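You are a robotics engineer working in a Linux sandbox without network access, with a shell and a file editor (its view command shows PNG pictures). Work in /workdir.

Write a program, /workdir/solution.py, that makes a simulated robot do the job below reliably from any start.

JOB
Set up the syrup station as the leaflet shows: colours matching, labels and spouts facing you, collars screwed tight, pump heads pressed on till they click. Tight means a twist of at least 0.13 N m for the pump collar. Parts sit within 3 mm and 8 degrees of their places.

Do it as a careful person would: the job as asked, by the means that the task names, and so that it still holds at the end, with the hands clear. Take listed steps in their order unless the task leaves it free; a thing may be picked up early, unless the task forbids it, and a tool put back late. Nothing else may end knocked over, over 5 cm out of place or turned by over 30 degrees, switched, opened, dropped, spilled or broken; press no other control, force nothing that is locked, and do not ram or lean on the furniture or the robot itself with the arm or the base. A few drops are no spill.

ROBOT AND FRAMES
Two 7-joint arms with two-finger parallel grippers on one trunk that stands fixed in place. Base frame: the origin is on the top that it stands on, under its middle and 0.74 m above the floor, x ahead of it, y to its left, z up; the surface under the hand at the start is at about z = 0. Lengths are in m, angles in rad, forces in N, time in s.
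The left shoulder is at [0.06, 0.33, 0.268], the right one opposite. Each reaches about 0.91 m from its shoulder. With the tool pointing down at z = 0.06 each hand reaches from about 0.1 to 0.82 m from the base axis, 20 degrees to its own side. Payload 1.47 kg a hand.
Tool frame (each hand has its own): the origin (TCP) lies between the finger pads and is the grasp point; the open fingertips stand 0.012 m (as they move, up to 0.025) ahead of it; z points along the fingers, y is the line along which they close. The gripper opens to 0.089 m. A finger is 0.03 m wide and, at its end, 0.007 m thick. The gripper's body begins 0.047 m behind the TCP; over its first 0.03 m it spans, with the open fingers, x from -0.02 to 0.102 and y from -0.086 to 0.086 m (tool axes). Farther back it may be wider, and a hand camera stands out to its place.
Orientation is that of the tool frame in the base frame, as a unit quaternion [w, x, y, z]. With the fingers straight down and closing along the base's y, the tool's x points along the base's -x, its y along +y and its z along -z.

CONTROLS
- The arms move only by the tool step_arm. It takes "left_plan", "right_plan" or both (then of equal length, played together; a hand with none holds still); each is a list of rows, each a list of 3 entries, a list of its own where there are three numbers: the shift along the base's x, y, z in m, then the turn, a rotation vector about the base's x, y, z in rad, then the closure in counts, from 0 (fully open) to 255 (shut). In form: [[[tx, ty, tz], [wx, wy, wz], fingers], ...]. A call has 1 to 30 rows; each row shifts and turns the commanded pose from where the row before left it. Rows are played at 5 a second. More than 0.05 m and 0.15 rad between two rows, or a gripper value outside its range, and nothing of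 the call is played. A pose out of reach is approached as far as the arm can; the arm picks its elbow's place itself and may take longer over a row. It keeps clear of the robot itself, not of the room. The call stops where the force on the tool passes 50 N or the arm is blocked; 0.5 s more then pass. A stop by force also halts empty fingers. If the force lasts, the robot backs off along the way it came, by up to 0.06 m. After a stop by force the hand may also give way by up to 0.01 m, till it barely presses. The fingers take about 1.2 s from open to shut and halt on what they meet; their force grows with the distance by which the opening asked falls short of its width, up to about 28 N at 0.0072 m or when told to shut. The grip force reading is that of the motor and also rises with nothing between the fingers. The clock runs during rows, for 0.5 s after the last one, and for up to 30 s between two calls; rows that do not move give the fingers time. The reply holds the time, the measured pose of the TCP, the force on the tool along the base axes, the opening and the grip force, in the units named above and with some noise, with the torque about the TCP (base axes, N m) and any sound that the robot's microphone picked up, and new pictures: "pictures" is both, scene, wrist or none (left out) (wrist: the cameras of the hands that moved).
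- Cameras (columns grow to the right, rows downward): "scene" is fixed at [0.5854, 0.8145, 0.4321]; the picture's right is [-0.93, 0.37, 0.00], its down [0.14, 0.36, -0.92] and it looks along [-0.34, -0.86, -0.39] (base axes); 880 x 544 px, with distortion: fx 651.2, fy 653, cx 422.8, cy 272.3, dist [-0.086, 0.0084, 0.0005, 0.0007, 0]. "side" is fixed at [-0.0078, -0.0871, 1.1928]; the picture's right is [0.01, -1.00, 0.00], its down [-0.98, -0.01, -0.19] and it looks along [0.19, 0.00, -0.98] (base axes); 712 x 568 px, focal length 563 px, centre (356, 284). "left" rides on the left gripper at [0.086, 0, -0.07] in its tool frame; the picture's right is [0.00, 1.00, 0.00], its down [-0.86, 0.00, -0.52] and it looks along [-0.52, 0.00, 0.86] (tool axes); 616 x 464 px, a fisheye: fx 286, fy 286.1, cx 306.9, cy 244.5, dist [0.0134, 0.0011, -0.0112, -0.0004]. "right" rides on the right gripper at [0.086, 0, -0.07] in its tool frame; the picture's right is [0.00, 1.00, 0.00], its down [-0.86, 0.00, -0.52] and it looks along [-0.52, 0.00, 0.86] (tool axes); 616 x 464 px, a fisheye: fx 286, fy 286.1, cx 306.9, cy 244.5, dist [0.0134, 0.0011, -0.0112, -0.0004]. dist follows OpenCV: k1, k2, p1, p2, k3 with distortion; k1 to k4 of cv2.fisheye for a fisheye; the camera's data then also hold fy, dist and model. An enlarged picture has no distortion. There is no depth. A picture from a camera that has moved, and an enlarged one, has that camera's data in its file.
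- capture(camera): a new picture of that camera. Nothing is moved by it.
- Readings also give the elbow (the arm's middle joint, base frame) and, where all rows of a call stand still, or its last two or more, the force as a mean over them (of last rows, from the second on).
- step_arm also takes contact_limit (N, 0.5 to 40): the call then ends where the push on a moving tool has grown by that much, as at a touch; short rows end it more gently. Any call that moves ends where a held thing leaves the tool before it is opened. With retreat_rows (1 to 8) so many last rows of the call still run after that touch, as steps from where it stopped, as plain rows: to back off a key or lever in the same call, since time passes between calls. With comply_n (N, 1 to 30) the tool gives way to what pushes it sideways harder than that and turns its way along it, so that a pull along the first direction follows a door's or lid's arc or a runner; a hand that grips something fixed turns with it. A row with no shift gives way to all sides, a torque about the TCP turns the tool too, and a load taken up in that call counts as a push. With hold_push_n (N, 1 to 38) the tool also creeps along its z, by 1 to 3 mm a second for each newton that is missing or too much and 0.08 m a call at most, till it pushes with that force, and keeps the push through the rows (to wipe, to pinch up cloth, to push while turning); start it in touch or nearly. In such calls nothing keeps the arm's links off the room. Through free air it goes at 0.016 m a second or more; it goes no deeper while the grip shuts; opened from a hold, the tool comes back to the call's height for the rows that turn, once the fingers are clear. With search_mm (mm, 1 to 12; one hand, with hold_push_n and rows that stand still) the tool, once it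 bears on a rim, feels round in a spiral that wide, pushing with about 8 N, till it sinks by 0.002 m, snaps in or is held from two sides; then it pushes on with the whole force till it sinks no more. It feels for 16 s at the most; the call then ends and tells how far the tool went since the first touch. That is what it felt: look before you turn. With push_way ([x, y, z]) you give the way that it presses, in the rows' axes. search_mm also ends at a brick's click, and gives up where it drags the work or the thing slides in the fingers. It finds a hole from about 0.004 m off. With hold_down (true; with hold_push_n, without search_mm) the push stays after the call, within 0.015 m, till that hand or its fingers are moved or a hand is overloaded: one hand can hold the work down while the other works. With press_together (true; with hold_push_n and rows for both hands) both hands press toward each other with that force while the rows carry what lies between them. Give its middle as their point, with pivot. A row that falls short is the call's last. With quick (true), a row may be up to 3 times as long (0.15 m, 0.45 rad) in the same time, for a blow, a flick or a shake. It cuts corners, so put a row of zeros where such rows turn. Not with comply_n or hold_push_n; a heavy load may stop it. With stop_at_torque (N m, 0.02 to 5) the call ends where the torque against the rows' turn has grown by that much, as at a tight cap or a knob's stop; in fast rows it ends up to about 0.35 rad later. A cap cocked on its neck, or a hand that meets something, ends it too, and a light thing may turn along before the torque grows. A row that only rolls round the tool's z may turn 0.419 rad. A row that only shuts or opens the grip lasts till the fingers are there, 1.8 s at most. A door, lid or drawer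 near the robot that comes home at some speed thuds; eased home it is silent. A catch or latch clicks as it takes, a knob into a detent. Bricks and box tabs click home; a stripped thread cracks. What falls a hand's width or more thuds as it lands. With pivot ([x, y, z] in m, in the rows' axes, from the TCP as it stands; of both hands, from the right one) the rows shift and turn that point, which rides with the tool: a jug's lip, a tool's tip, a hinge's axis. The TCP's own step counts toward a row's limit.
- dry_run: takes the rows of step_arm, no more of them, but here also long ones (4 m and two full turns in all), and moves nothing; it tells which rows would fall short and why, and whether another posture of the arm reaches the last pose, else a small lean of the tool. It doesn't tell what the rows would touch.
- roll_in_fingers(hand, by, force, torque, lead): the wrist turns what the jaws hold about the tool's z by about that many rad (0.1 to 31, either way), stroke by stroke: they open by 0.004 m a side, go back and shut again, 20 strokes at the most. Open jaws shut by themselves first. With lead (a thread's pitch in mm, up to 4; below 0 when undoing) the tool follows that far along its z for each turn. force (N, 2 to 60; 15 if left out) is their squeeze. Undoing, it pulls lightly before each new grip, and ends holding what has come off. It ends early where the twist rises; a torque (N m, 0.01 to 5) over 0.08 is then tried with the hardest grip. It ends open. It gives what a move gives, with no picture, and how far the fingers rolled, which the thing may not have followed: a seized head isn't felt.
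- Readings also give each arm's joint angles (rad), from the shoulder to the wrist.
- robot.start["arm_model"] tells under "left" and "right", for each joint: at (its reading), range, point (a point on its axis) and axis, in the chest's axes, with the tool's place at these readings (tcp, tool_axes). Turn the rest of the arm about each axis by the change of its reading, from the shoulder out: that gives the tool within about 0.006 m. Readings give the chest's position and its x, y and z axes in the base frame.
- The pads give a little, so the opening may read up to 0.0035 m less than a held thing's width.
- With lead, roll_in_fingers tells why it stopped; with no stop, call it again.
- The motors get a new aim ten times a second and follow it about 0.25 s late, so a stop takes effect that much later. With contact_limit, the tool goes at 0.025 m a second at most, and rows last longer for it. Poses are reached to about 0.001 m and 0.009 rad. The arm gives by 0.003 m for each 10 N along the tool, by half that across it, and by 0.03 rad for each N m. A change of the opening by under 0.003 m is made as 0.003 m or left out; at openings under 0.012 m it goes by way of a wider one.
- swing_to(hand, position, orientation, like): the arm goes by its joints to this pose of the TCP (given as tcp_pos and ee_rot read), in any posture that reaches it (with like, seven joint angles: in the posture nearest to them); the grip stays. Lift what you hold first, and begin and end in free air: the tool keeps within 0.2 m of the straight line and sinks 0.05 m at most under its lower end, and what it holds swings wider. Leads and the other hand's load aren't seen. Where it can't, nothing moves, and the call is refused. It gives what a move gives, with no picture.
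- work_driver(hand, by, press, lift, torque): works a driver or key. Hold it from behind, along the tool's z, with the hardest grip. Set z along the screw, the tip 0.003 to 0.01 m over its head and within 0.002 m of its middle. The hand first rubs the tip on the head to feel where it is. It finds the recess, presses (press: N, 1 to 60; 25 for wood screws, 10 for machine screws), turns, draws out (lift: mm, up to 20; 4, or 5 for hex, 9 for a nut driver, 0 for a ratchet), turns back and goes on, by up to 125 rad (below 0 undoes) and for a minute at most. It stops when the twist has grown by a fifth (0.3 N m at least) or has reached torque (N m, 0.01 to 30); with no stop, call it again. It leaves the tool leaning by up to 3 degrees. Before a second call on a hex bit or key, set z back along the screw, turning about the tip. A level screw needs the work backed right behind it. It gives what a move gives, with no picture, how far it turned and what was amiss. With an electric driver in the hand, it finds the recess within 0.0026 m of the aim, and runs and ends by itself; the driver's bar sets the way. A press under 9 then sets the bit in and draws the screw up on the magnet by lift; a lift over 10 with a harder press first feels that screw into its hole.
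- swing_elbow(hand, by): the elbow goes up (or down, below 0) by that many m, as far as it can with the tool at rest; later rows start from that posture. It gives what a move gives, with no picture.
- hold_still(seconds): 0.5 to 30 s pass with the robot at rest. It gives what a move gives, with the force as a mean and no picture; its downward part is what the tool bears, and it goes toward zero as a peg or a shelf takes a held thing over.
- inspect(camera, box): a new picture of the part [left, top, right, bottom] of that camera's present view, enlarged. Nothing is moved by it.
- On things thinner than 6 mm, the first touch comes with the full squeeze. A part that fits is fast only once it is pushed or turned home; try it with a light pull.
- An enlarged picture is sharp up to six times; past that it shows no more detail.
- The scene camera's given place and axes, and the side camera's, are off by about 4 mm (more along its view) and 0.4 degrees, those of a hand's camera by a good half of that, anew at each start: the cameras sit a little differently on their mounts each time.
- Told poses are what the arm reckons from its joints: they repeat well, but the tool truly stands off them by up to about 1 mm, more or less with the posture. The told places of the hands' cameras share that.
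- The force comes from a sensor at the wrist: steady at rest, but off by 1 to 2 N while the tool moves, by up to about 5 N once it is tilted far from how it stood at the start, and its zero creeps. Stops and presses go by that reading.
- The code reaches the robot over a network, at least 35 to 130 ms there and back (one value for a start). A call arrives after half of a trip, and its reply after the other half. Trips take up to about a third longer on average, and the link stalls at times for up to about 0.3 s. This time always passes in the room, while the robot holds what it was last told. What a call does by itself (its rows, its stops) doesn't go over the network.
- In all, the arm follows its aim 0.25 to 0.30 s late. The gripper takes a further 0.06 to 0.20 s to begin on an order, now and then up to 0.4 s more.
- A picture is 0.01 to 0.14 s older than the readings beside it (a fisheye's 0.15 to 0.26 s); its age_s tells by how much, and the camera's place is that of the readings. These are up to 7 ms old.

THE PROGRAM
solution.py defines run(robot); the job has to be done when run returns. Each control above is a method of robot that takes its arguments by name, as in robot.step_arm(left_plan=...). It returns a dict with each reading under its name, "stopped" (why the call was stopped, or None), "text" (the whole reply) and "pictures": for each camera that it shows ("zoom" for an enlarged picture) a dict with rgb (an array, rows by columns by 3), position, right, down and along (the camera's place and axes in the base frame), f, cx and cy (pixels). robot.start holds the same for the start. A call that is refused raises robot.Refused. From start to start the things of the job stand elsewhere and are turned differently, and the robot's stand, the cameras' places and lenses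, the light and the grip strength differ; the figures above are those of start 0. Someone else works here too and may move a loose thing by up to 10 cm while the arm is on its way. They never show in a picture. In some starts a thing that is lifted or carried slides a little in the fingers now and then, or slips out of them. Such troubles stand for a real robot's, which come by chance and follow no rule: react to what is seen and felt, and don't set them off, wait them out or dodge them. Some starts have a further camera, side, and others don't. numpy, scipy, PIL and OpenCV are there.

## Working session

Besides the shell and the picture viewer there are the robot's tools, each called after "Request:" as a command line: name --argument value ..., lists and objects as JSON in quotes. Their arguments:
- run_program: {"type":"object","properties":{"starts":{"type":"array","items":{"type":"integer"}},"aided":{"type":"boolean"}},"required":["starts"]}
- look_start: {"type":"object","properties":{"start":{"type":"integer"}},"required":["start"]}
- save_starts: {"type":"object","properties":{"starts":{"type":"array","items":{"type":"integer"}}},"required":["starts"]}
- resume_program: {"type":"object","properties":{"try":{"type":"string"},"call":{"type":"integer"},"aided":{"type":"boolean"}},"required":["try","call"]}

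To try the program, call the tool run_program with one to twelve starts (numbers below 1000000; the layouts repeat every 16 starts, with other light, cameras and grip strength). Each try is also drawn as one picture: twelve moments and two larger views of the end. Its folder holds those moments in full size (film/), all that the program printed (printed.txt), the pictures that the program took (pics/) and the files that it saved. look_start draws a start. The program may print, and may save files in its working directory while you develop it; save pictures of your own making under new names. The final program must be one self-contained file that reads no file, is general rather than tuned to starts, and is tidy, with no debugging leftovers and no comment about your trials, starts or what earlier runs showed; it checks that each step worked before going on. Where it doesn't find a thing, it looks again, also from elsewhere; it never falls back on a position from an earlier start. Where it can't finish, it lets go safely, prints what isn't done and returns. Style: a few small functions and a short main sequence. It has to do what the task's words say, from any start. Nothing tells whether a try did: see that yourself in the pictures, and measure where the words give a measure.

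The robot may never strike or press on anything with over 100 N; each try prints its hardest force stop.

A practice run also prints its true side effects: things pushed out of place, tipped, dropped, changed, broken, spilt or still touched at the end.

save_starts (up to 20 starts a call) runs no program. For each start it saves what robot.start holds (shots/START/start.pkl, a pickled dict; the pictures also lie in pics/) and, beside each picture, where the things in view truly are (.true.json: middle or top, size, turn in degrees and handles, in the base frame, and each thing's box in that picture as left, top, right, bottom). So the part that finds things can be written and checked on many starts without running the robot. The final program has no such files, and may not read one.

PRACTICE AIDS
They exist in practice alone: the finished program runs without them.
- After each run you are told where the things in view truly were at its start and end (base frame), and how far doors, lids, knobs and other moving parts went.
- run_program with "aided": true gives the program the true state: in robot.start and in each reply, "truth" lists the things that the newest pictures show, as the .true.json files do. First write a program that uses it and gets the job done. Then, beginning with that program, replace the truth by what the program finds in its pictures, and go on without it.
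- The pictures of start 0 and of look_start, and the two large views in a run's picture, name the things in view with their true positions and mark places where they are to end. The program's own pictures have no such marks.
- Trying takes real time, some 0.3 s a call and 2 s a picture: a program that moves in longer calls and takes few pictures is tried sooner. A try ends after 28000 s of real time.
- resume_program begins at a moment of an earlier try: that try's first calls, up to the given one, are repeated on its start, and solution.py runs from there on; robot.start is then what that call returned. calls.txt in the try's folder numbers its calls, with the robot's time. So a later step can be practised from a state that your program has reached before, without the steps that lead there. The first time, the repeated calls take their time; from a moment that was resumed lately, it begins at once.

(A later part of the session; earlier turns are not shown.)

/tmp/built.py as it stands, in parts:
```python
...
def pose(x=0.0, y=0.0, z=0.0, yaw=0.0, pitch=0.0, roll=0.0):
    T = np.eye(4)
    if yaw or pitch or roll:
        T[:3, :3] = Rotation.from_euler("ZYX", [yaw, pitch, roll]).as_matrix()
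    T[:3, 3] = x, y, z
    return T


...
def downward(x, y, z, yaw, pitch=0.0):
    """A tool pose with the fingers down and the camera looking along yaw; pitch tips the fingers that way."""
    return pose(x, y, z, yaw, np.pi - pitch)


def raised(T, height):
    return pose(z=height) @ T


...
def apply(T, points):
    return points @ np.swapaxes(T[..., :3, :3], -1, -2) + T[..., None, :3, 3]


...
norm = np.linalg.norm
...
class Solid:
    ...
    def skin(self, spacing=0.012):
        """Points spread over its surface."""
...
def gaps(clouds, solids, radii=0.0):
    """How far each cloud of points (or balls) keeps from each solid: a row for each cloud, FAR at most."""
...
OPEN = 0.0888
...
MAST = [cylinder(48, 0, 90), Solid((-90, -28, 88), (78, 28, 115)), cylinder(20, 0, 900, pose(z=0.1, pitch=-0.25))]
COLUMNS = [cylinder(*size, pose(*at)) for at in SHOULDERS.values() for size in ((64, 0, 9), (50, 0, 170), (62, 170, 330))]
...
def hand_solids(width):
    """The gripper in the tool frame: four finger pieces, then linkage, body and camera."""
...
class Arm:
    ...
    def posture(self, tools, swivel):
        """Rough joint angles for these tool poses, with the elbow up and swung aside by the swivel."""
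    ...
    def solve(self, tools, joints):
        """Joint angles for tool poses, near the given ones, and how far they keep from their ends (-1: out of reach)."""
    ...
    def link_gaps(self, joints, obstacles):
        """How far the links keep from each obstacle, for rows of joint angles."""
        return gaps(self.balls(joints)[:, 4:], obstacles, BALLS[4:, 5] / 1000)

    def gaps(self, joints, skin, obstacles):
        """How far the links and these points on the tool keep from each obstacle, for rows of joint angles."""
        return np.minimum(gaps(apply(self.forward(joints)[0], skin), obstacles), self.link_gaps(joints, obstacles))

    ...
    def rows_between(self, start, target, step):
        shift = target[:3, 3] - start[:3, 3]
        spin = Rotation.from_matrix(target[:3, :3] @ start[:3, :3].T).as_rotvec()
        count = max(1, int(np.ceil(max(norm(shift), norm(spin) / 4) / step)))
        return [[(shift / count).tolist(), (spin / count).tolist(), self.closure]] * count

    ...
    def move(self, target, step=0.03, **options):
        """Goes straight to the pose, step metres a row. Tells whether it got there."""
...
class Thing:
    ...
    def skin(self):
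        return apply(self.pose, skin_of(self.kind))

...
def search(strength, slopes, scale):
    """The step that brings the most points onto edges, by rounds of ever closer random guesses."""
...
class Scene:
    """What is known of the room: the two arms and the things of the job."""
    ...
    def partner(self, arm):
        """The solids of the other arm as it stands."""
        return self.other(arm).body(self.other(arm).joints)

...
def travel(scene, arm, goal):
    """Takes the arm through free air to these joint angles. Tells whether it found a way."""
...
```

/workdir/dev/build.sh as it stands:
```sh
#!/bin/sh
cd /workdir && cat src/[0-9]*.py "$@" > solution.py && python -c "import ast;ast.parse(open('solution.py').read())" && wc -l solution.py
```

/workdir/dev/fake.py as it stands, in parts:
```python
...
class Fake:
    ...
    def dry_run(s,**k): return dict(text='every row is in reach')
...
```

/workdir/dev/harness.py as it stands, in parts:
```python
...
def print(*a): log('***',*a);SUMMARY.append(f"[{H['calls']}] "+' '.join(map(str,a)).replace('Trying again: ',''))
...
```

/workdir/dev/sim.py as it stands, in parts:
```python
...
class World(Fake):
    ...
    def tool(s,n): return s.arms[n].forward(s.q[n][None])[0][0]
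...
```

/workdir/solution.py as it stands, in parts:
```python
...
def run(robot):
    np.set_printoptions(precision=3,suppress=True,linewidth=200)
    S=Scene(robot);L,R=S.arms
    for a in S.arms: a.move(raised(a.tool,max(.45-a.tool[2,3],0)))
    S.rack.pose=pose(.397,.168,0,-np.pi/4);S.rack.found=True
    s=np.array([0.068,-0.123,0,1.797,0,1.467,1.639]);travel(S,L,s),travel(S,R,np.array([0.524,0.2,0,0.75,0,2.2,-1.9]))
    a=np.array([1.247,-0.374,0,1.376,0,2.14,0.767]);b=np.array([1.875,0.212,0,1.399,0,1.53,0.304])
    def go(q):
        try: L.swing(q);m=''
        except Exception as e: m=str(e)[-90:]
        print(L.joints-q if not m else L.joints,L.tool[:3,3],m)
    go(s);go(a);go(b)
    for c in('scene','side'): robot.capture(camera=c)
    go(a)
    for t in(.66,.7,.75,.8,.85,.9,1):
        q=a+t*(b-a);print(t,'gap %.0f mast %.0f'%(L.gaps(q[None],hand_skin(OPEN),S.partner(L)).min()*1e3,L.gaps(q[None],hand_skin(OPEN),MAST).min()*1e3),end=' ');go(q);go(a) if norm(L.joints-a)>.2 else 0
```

```bash
. /workdir/dev/env; cat > /tmp/probe.py <<'EOF'


import re
def run(robot):
    np.set_printoptions(precision=3,suppress=True,linewidth=200)
    S=Scene(robot);L,R=S.arms
    for a in S.arms: a.move(raised(a.tool,max(.45-a.tool[2,3],0)))
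    S.rack.pose=pose(.397,.168,0,-np.pi/4);S.rack.found=True
    travel(S,L,np.array([0.068,-0.123,0,1.797,0,1.467,1.639]));travel(S,R,np.array([0.524,0.2,0,0.75,0,2.2,-1.9]))
    out=open('probe.txt','w')
    for name,p0,p1,obs in(('upper',(0.02,-.07,.44),(.085,-.3,.44),S.partner(L)),('upper2',(0.12,-.07,.44),(.1,-.3,.44),S.partner(L)),('lobe',(0.1,-.05,.26),(.04,-.27,.26),S.partner(L)),('column',(.24,-.17,.06),(.06,-.33,.06),COLUMNS),('pole',(.19,.03,.3),(-.07,0,.3),MAST)):
        d=np.subtract(p1,p0);az=np.arctan2(d[1],d[0]);d/=norm(d)
        for rel in(np.pi,np.pi*.75,np.pi/2,0):
            A=downward(*p0,az+rel);Js,sl=L.solve(A[None],L.posture(A[None],0))
            Hs=raised(A,max(.36-p0[2],0));J,sl=L.solve(Hs[None],L.posture(Hs[None],0))
            if sl[0]<.1 or not travel(S,L,J[0]): print(name,rel,'no',file=out);continue
            rows=L.rows_between(L.aim,A,1);k=len(rows);rows+=[[(d*.007).tolist(),[0,0,0],0]]*29
            t=robot.dry_run(left_plan=rows)['text'];m=re.search(r'row (\d+)',t)
            if not m: print(name,rel,t[:80],file=out);continue
            n=int(m[1])-k;T=pose(*d*.007*(n-.5))@A;G=np.array([gaps(apply(T,s.skin(.005))[None],obs)[0] for s in hand_solids(OPEN)])
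            q=L.solve(T[None],J)[0]
            print(name,'look %.0f'%np.degrees(rel),'row',n,'gap %.0f'%(G.min()*1e3),'hand part,obstacle',np.unravel_index(G.argmin(),G.shape),'links %.0f'%(L.link_gaps(q,S.partner(L)+MAST).min()*1e3),T[:3,3],re.search(r'\(row \d+: ([^;]*)',t)[1],file=out,flush=True)
EOF
dev/build.sh /tmp/probe.py
```

```text
1485 solution.py
```

Request:
run_program --starts '[5]' --aided true

```text
start 5: the program ran to its end; ended at 68 s after 43 calls; force stops 0; side effects: none; picture: runs/023_start5/film.png
truly, at the start (base frame, m): drip pan middle [0.426, 0.574, 0.008], turned 42.0 degrees; drip grate middle [0.752, 0.375, 0.01], turned -137.0 degrees; small grenadine bottle middle [0.538, 0.347, 0.061], turned -157.0 degrees; syrup pump middle [0.269, -0.108, 0.076], turned -150.0 degrees; small mint bottle middle [0.342, 0.312, 0.061], turned -37.0 degrees; syrup pump middle [0.204, -0.146, 0.076], turned -150.0 degrees; small lemon bottle middle [0.556, 0.47, 0.061], turned 97.0 degrees; syrup pump middle [0.139, -0.183, 0.076], turned -150.0 degrees; pump collar middle [0.605, 0.232, 0.009], turned -45.0 degrees; pump head middle [0.204, -0.05, 0.024], turned -133.0 degrees; pump collar middle [0.235, 0.362, 0.009], turned -71.0 degrees; pump head middle [-0.048, 0.113, 0.014], turned -86.0 degrees; pump collar middle [0.1, 0.226, 0.009], turned 17.0 degrees; pump head middle [0.564, 0.146, 0.014], turned -52.0 degrees; leaflet middle [0.572, -0.066, 0.133], turned -142.0 degrees; syrup rack middle [0.397, 0.168, 0.021], turned -135.0 degrees
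truly, at the end (base frame, m): drip pan middle [0.426, 0.574, 0.008], turned 42.0 degrees; drip grate middle [0.752, 0.375, 0.01], turned -137.0 degrees; small grenadine bottle middle [0.538, 0.347, 0.061], turned -157.0 degrees; syrup pump middle [0.269, -0.108, 0.076], turned -150.0 degrees; small mint bottle middle [0.342, 0.312, 0.061], turned -37.0 degrees; syrup pump middle [0.204, -0.146, 0.076], turned -150.0 degrees; small lemon bottle middle [0.556, 0.47, 0.061], turned 97.0 degrees; syrup pump middle [0.139, -0.183, 0.076], turned -150.0 degrees; pump collar middle [0.605, 0.232, 0.009], turned -45.0 degrees; pump head middle [0.204, -0.05, 0.024], turned -133.0 degrees; pump collar middle [0.235, 0.362, 0.009], turned -71.0 degrees; pump head middle [-0.048, 0.113, 0.014], turned -86.0 degrees; pump collar middle [0.1, 0.226, 0.009], turned 17.0 degrees; pump head middle [0.564, 0.146, 0.014], turned -52.0 degrees; pump stand middle [0.171, -0.089, 0.05], turned -150.0 degrees; syrup rack middle [0.397, 0.168, 0.021], turned -135.0 degrees
```

```bash
cat /workdir/runs/023_start5/probe.txt | sed 's/np.int64//g'
```

```text
upper look 180 row 8 gap 29 hand part,obstacle ((10), (16)) links 45 [ 0.034 -0.121  0.44 ] the arm would meet the other arm
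upper look 135 row 16 gap 0 hand part,obstacle ((6), (16)) links 39 [ 0.05  -0.174  0.44 ] the arm would meet the other arm
upper look 90 row 11 gap 17 hand part,obstacle ((1), (13)) links 45 [ 0.04  -0.141  0.44 ] the arm would meet the other arm
upper look 0 row 15 gap 28 hand part,obstacle ((8), (16)) links 45 [ 0.048 -0.168  0.44 ] the arm would meet the other arm
upper2 look 180 row 5 gap 8 hand part,obstacle ((10), (16)) links 45 [ 0.117 -0.101  0.44 ] the arm would meet the other arm
upper2 look 135 row 12 gap -6 hand part,obstacle ((6), (16)) links 24 [ 0.113 -0.15   0.44 ] the arm would meet the other arm
upper2 look 90 row 10 gap 4 hand part,obstacle ((6), (16)) links 34 [ 0.114 -0.136  0.44 ] the arm would meet the other arm
upper2 look 0 row 11 gap 14 hand part,obstacle ((8), (16)) links 29 [ 0.114 -0.143  0.44 ] the arm would meet the other arm
lobe look 180 row 7 gap 13 hand part,obstacle ((10), (12)) links 45 [ 0.088 -0.094  0.26 ] the arm would meet the other arm
lobe look 135 row 15 gap 10 hand part,obstacle ((10), (12)) links 26 [ 0.073 -0.148  0.26 ] the arm would meet the other arm
lobe look 90 row 11 gap 9 hand part,obstacle ((6), (12)) links 45 [ 0.081 -0.121  0.26 ] the arm would meet the other arm
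lobe look 0 row 14 gap 14 hand part,obstacle ((8), (12)) links 33 [ 0.075 -0.141  0.26 ] the arm would meet the other arm
column 3.141592653589793 no
column 2.356194490192345 no
column 1.5707963267948966 no
column 0 no
pole look 180 row 20 gap -9 hand part,obstacle ((10), (2)) links 45 [0.054 0.014 0.3  ] the arm would meet the robot's body
pole look 135 row 28 gap -5 hand part,obstacle ((7), (2)) links 24 [-0.001  0.008  0.3  ] the arm would meet the robot's body
pole look 90 row 23 gap -7 hand part,obstacle ((6), (2)) links 45 [0.034 0.012 0.3  ] the arm would meet the robot's body
pole look 0 row 28 gap -8 hand part,obstacle ((8), (2)) links 24 [-0.001  0.008  0.3  ] the arm would meet the robot's body
```

```bash
. /workdir/dev/env; cd /workdir; wc -l src/*.py; cat src/1_geometry.py src/2_arm.py
```

```text
  148 src/1_geometry.py
  176 src/2_arm.py
   89 src/3_things.py
  193 src/4_view.py
  168 src/5_scene.py
  215 src/6_finding.py
  161 src/7_plan.py
  250 src/8_handling.py
   63 src/9_main.py
 1463 total
"""Sets up the syrup station: pan, grate, bottles, pumps, collars and heads, in the leaflet's order.

Poses are 4 x 4 matrices in the base frame. A part's own frame has its origin under its middle and,
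once it is in its place, the rack's axes: x to the back, y to the left, z up.
"""
from collections import namedtuple
from contextlib import suppress
from functools import cache, cached_property
from itertools import islice, pairwise, product

import cv2
import numpy as np
from scipy.ndimage import gaussian_filter, maximum_filter
from scipy.sparse.csgraph import dijkstra
from scipy.spatial import ConvexHull
from scipy.spatial.transform import Rotation


class Failed(Exception):
    """A step did not work."""


# ---------------------------------------------------------------- geometry

FAR = 0.045  # a gap that needs no closer look


def pose(x=0.0, y=0.0, z=0.0, yaw=0.0, pitch=0.0, roll=0.0):
    T = np.eye(4)
    if yaw or pitch or roll:
        T[:3, :3] = Rotation.from_euler("ZYX", [yaw, pitch, roll]).as_matrix()
    T[:3, 3] = x, y, z
    return T


def nudge(step):
    """The pose that shifts by step[:3] and turns by the rotation vector step[3:]."""
    T = np.eye(4)
    T[:3, :3] = Rotation.from_rotvec(step[3:]).as_matrix()
    T[:3, 3] = step[:3]
    return T


def downward(x, y, z, yaw, pitch=0.0):
    """A tool pose with the fingers down and the camera looking along yaw; pitch tips the fingers that way."""
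    return pose(x, y, z, yaw, np.pi - pitch)


def raised(T, height):
    return pose(z=height) @ T


def heading(T):
    return np.arctan2(T[1, 0], T[0, 0])


def apply(T, points):
    return points @ np.swapaxes(T[..., :3, :3], -1, -2) + T[..., None, :3, 3]


inverse = np.linalg.inv
norm = np.linalg.norm


def misfit(A, B, distance, angle):
    """Whether two poses lie further apart than this."""
    return norm(A[:3, 3] - B[:3, 3]) > distance or Rotation.from_matrix(A[:3, :3].T @ B[:3, :3]).magnitude() > angle


class Solid:
    """A box between two corners (mm) with its upright edges rounded off. Its profile gives heights and insets there."""

    def __init__(self, low, high, radius=0, at=np.eye(4), profile=None):
        self.low, self.high, self.radius, self.at = np.array(low, float), np.array(high, float), radius, at
        self.profile = profile or [(low[2], 0), (high[2], 0)]
        self.half = (self.high - self.low) / 2000
        self.frame = at @ pose(*(self.low + self.high) / 2000)
        self.bounds = self.frame[:3, 3] + np.outer([-1, 1], np.abs(self.frame[:3, :3]) @ self.half)

    def moved(self, T):
        return Solid(self.low, self.high, self.radius, T @ self.at, self.profile)

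    def grown(self, margin):
        return Solid(self.low - margin, self.high + margin, self.radius, self.at)

    def local(self, points):
        return (points - self.frame[:3, 3]) @ self.frame[:3, :3]

    def distance(self, points):
        radius = self.radius / 1000
        x, y, z = np.moveaxis(np.abs(self.local(points)) - self.half + [radius, radius, 0], -1, 0)
        side = np.hypot(np.maximum(x, 0), np.maximum(y, 0)) + np.minimum(np.maximum(x, y), 0) - radius
        return np.hypot(np.maximum(side, 0), np.maximum(z, 0)) + np.minimum(np.maximum(side, z), 0)

    def hides(self, points, eye):
        """Which of the points lie in or behind it, seen from the eye."""
        start = self.local(eye)
        ray = self.local(points) - start + 1e-12
        a, b = (-self.half - start) / ray, (self.half - start) / ray
        enter, leave = np.minimum(a, b).max(-1), np.maximum(a, b).min(-1)
        return (enter < leave) & (enter < 1) & (leave > 0)

    def ring(self, height, inset=0):
        """Points round it at this height (mm), anticlockwise and this far in from its sides."""
        radius = max(self.radius - inset, 0.01) / 1000
        angles = np.pi / 2 * (np.arange(4)[:, None] + np.linspace(0.02, 0.98, 12 if self.radius else 1)).ravel()
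        ways = np.c_[np.cos(angles), np.sin(angles)]
        flat = np.sign(ways) * (self.half[:2] - inset / 1000 - radius) + radius * ways
        return apply(self.frame, np.c_[flat, np.full(len(flat), (height - self.low[2]) / 1000 - self.half[2])])

    def corners(self):
        return np.vstack([self.ring(*level) for level in self.profile])

    def skin(self, spacing=0.012):
        """Points spread over its surface."""
        axes = [np.linspace(-h, h, int(np.ceil(2 * h / spacing)) + 1) for h in self.half]
        grid = np.array(list(product(*axes)))
        grid = grid[np.isclose(np.abs(grid), self.half).any(1)]
        core = np.clip(grid[:, :2], self.radius / 1000 - self.half[:2], self.half[:2] - self.radius / 1000)
        bulge = grid[:, :2] - core
        grid[:, :2] = core + bulge * np.minimum(1, self.radius / 1000 / (norm(bulge, axis=1, keepdims=True) + 1e-12))
        return apply(self.frame, grid)


def block(x, y, bottom, top, radius=0, at=np.eye(4), profile=None):
    return Solid((-x, -y, bottom), (x, y, top), radius, at, profile)


def cylinder(radius, bottom, top, at=np.eye(4), bevel=0):
    return block(radius, radius, bottom, top, radius, at, [(bottom, 0), (top - bevel, 0), (top, bevel)])


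def gaps(clouds, solids, radii=0.0):
    """How far each cloud of points (or balls) keeps from each solid: a row for each cloud, FAR at most."""
    low, high = clouds.min(1) - np.max(radii) - FAR, clouds.max(1) + np.max(radii) + FAR
    bounds = np.array([solid.bounds for solid in solids])
    near = ((low[:, None] < bounds[:, 1]) & (high[:, None] > bounds[:, 0])).all(2)
    table = np.full(near.shape, FAR)
    for column in np.flatnonzero(near.any(0)):
        table[near[:, column], column] = (solids[column].distance(clouds[near[:, column]]) - radii).min(1)
    return np.minimum(table, FAR)


def gap(points, solids):
    """The distance from each point to the nearest solid."""
    return np.min([solid.distance(points) for solid in solids], 0)




# ---------------------------------------------------------------- arms

OPEN = 0.0888
SHOULDERS = {"left": np.array([0.06, 0.33]), "right": np.array([0.06, -0.33])}
MAST = [cylinder(48, 0, 90), Solid((-90, -28, 88), (78, 28, 115)), cylinder(20, 0, 900, pose(z=0.1, pitch=-0.25))]
COLUMNS = [cylinder(*size, pose(*at)) for at in SHOULDERS.values() for size in ((64, 0, 9), (50, 0, 170), (62, 170, 330))]
PLUGS = [Solid((-95, -30, 0), (-40, 30, 60), 10, pose(*at)) for at in SHOULDERS.values()]
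TRUNK = MAST + COLUMNS + PLUGS
BARRED = [cylinder(*size, pose(*at)) for at in SHOULDERS.values() for size in ((71, 0, 170), (77, 170, 330))]  # to the hands
# Balls that cover an arm: the joint that each lies by, two joint axes, how far it lies along these, and its radius (mm).
BALLS = np.array([(1, 1, 2, *ball) for ball in ((65, 0, 60), (70, 60, 55), (55, 120, 55), (0, 160, 60), (0, 230, 55))]
                 + [(3, 3, 4, *ball) for ball in ((0, 0, 62), (-65, 0, 55))]
                 + [(5, 3, 4, *ball) for ball in ((-65, -290, 55), (-45, -240, 55), (0, -230, 55), (0, -175, 50))]
                 + [(5, 5, 4, *ball) for ball in ((-35, -125, 45), (-75, -70, 40), (-70, 0, 48), (0, 0, 52))]
                 + [(6, 5, 6, *ball) for ball in ((0, -115, 52), (0, -60, 48), (0, -10, 44))])


def fingertip(width):
    """How far the fingertips stand ahead of the TCP at this opening."""
    return np.interp(width, [0, 0.028, 0.052, 0.07, OPEN], [0.025, 0.0245, 0.022, 0.018, 0.012])


def hand_solids(width):
    """The gripper in the tool frame: four finger pieces, then linkage, body and camera."""
    w, tip = width * 500, fingertip(width) * 1000
    fingers = [Solid((-15, min(s * w, s * (w + thick)), tip - back), (15, max(s * w, s * (w + thick)), tip - front))
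               for s in (-1, 1) for thick, back, front in ((7, 12.5, 0), (12.5, 52, 12.5))]
    links = [Solid((-12, min(s * w, s * (w + 28)), tip - 68), (12, max(s * w, s * (w + 28)), tip - 52)) for s in (-1, 1)]
    return fingers + links + [Solid((-8, -55 - 0.7 * w, tip - 100), (8, 55 + 0.7 * w, tip - 68)),
                              Solid((-29, -52, -150), (29, 52, -47), 15), Solid((-60, -20, -135), (-29, 20, -88)),
                              Solid((29, -6, -140), (72, 6, -100)), Solid((72, -17, -107), (110, 17, -58))]


@cache
def hand_skin(width):
    return np.vstack([solid.skin(0.006 if index < 4 else 0.015) for index, solid in enumerate(hand_solids(width))])


class Arm:
    """One arm: its kinematics and its moves."""

    def __init__(self, robot, side):
        self.robot, self.side = robot, side
        model = {key: np.array(value) for key, value in robot.start["arm_model"][side].items()}
        self.zero, self.limits, self.axes = model["at"], model["range"], model["axis"]
        self.points = model["point"] + robot.start["chest position"]
        self.home = np.eye(4)
        self.home[:3] = np.c_[model["tool_axes"].T, model["tcp"] + robot.start["chest position"]]
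        self.twists = np.zeros((7, 4, 4))
        self.twists[:, :3, :3] = np.cross(np.eye(3), self.axes[:, None])
        self.twists[:, :3, 3] = np.cross(self.points, self.axes)
        self.closure, self.load, self.way_out = 0, None, None
        self.grasp = self.first_grasp = None  # the pose of the load in the tool frame: now, and when it was taken
        self.read(robot.start)
        self.aim = self.tool
        self.lens = robot.start["pictures"][side]
        self.mount = inverse(self.tool) @ camera_pose(self.lens)
        self.mount_error = np.eye(4)

    def forward(self, joints):
        """Tool poses, joint places and joint axes for rows of joint angles."""
        T, places, axes = np.tile(np.eye(4), (len(joints), 1, 1)), [], []
        for twist, point, axis, angle in zip(self.twists, self.points, self.axes, (joints - self.zero).T):
            places.append(T[:, :3, :3] @ point + T[:, :3, 3])
            axes.append(T[:, :3, :3] @ axis)
            angle = angle[:, None, None]
            T = T @ (np.eye(4) + np.sin(angle) * twist + (1 - np.cos(angle)) * (twist @ twist))
        return T @ self.home, np.stack(places, 1), np.stack(axes, 1)

    def posture(self, tools, swivel):
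        """Rough joint angles for these tool poses, with the elbow up and swung aside by the swivel."""
        joints = np.tile([0, 0, swivel, 1.9, 0, 1.2, 0], (len(tools), 1))
        x, y = (tools[:, :2, 3] - SHOULDERS[self.side]).T
        joints[:, 0] = np.arctan2(y, x) * np.sign(self.axes[0, 2]) - swivel
        turn = inverse(self.forward(joints)[0]) @ tools
        roll = np.arctan2(turn[:, 1, 0] - turn[:, 0, 1], turn[:, 0, 0] + turn[:, 1, 1])
        joints[:, 6] = roll * np.sign(self.axes[6] @ self.home[:3, 2])
        return joints

    def solve(self, tools, joints):
        """Joint angles for tool poses, near the given ones, and how far they keep from their ends (-1: out of reach)."""
        joints = joints.copy()
        for _ in range(20):
            T, places, axes = self.forward(joints)
            error = np.c_[tools[:, :3, 3] - T[:, :3, 3], 0.15 * np.cross(T[:, :3, :3], tools[:, :3, :3], axis=1).sum(2)]
            J = np.concatenate([np.cross(axes, T[:, None, :3, 3] - places), 0.3 * axes], 2)
            J[:, 2] = 0
            step = (J @ np.linalg.solve(J.swapaxes(1, 2) @ J + 1e-4 * np.eye(6), error[..., None]))[..., 0]
            joints += step / np.maximum(1, np.abs(step).max(1, keepdims=True) / 0.4)
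        joints[:, 6] = (joints[:, 6] + np.pi) % (2 * np.pi) - np.pi
        slack = np.minimum(joints - self.limits[:, 0], self.limits[:, 1] - joints)
        slack[:, 3] = np.minimum(slack[:, 3], joints[:, 3] - 0.55)  # the elbow is straight a little below this
        return joints, np.where(norm(error, axis=1) < 3e-4, slack.min(1), -1)

    def balls(self, joints):
        """The centres of the balls that cover the links, for rows of joint angles."""
        _, places, axes = self.forward(joints)
        joint, across, along = BALLS[:, :3].T
        shifts = BALLS[:, 3:4] * axes[:, across] + BALLS[:, 4:5] * axes[:, along]
        return places[:, joint] + np.sign(self.axes[0, 2]) * shifts / 1000

    def hand(self):
        return [solid.moved(self.tool) for solid in hand_solids(self.width)]

    def links(self, joints):
        return [block(radius, radius, -radius, radius, radius, pose(*point))
                for point, radius in zip(self.balls(joints[None])[0], BALLS[:, 5])]

    def body(self, joints):
        tool = self.forward(joints[None])[0][0]
        return [solid.moved(tool) for solid in hand_solids(self.width)] + self.links(joints)

    def link_gaps(self, joints, obstacles):
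        """How far the links keep from each obstacle, for rows of joint angles."""
        return gaps(self.balls(joints)[:, 4:], obstacles, BALLS[4:, 5] / 1000)

    def gaps(self, joints, skin, obstacles):
        """How far the links and these points on the tool keep from each obstacle, for rows of joint angles."""
        return np.minimum(gaps(apply(self.forward(joints)[0], skin), obstacles), self.link_gaps(joints, obstacles))

    def read(self, reply):
        self.tool = np.eye(4)
        self.tool[:3, :3] = Rotation.from_quat(np.roll(reply[f"{self.side}_ee_rot"], -1)).as_matrix()
        self.tool[:3, 3] = reply[f"{self.side}_tcp_pos"]
        self.joints = np.array(reply[f"{self.side}_joint angles"])
        self.width = reply[f"{self.side}_gripper_width"]
        self.force = np.array(reply[f"{self.side}_contact_force"])
        if self.load:
            self.load.pose = self.tool @ self.grasp
        return reply

    def rows_between(self, start, target, step):
        shift = target[:3, 3] - start[:3, 3]
        spin = Rotation.from_matrix(target[:3, :3] @ start[:3, :3].T).as_rotvec()
        count = max(1, int(np.ceil(max(norm(shift), norm(spin) / 4) / step)))
        return [[(shift / count).tolist(), (spin / count).tolist(), self.closure]] * count

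    def play(self, rows, **options):
        return self.read(self.robot.step_arm(**{f"{self.side}_plan": rows}, **options))

    def move(self, target, step=0.03, **options):
        """Goes straight to the pose, step metres a row. Tells whether it got there."""
        rows = self.rows_between(self.aim, target, step)
        for first in range(0, len(rows), 30):
            reply = self.play(rows[first:first + 30], **options)
            if reply["stopped"] or "out of reach" in reply["text"]:
                self.aim = self.tool
                return False
        self.aim = target
        return True

    def swing(self, joints):
        target = self.forward(joints[None])[0][0]
        reply = self.read(self.robot.swing_to(
            hand=self.side, position=target[:3, 3].tolist(), like=joints.tolist(),
            orientation=np.roll(Rotation.from_matrix(target[:3, :3]).as_quat(), 1).tolist()))
        self.aim = self.tool if reply["stopped"] else target
        if reply["stopped"]:
            raise Failed(f"the {self.side} arm was stopped on its way: {reply['stopped']}")

    def jaws(self, width):
        self.closure = int(np.clip(round(255 * (1 - width / OPEN)), 0, 255))
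        self.play([[[0, 0, 0], [0, 0, 0], self.closure]])

    def push(self, force, rows=1, **options):
        """Creeps down till the tool bears with this force."""
        reply = self.play([[[0, 0, 0], [0, 0, 0], self.closure]] * rows, hold_push_n=force, push_way=[0, 0, -1], **options)
        self.aim = self.tool
        return reply

    def settle(self):
        self.read(self.robot.hold_still(seconds=0.5))
```

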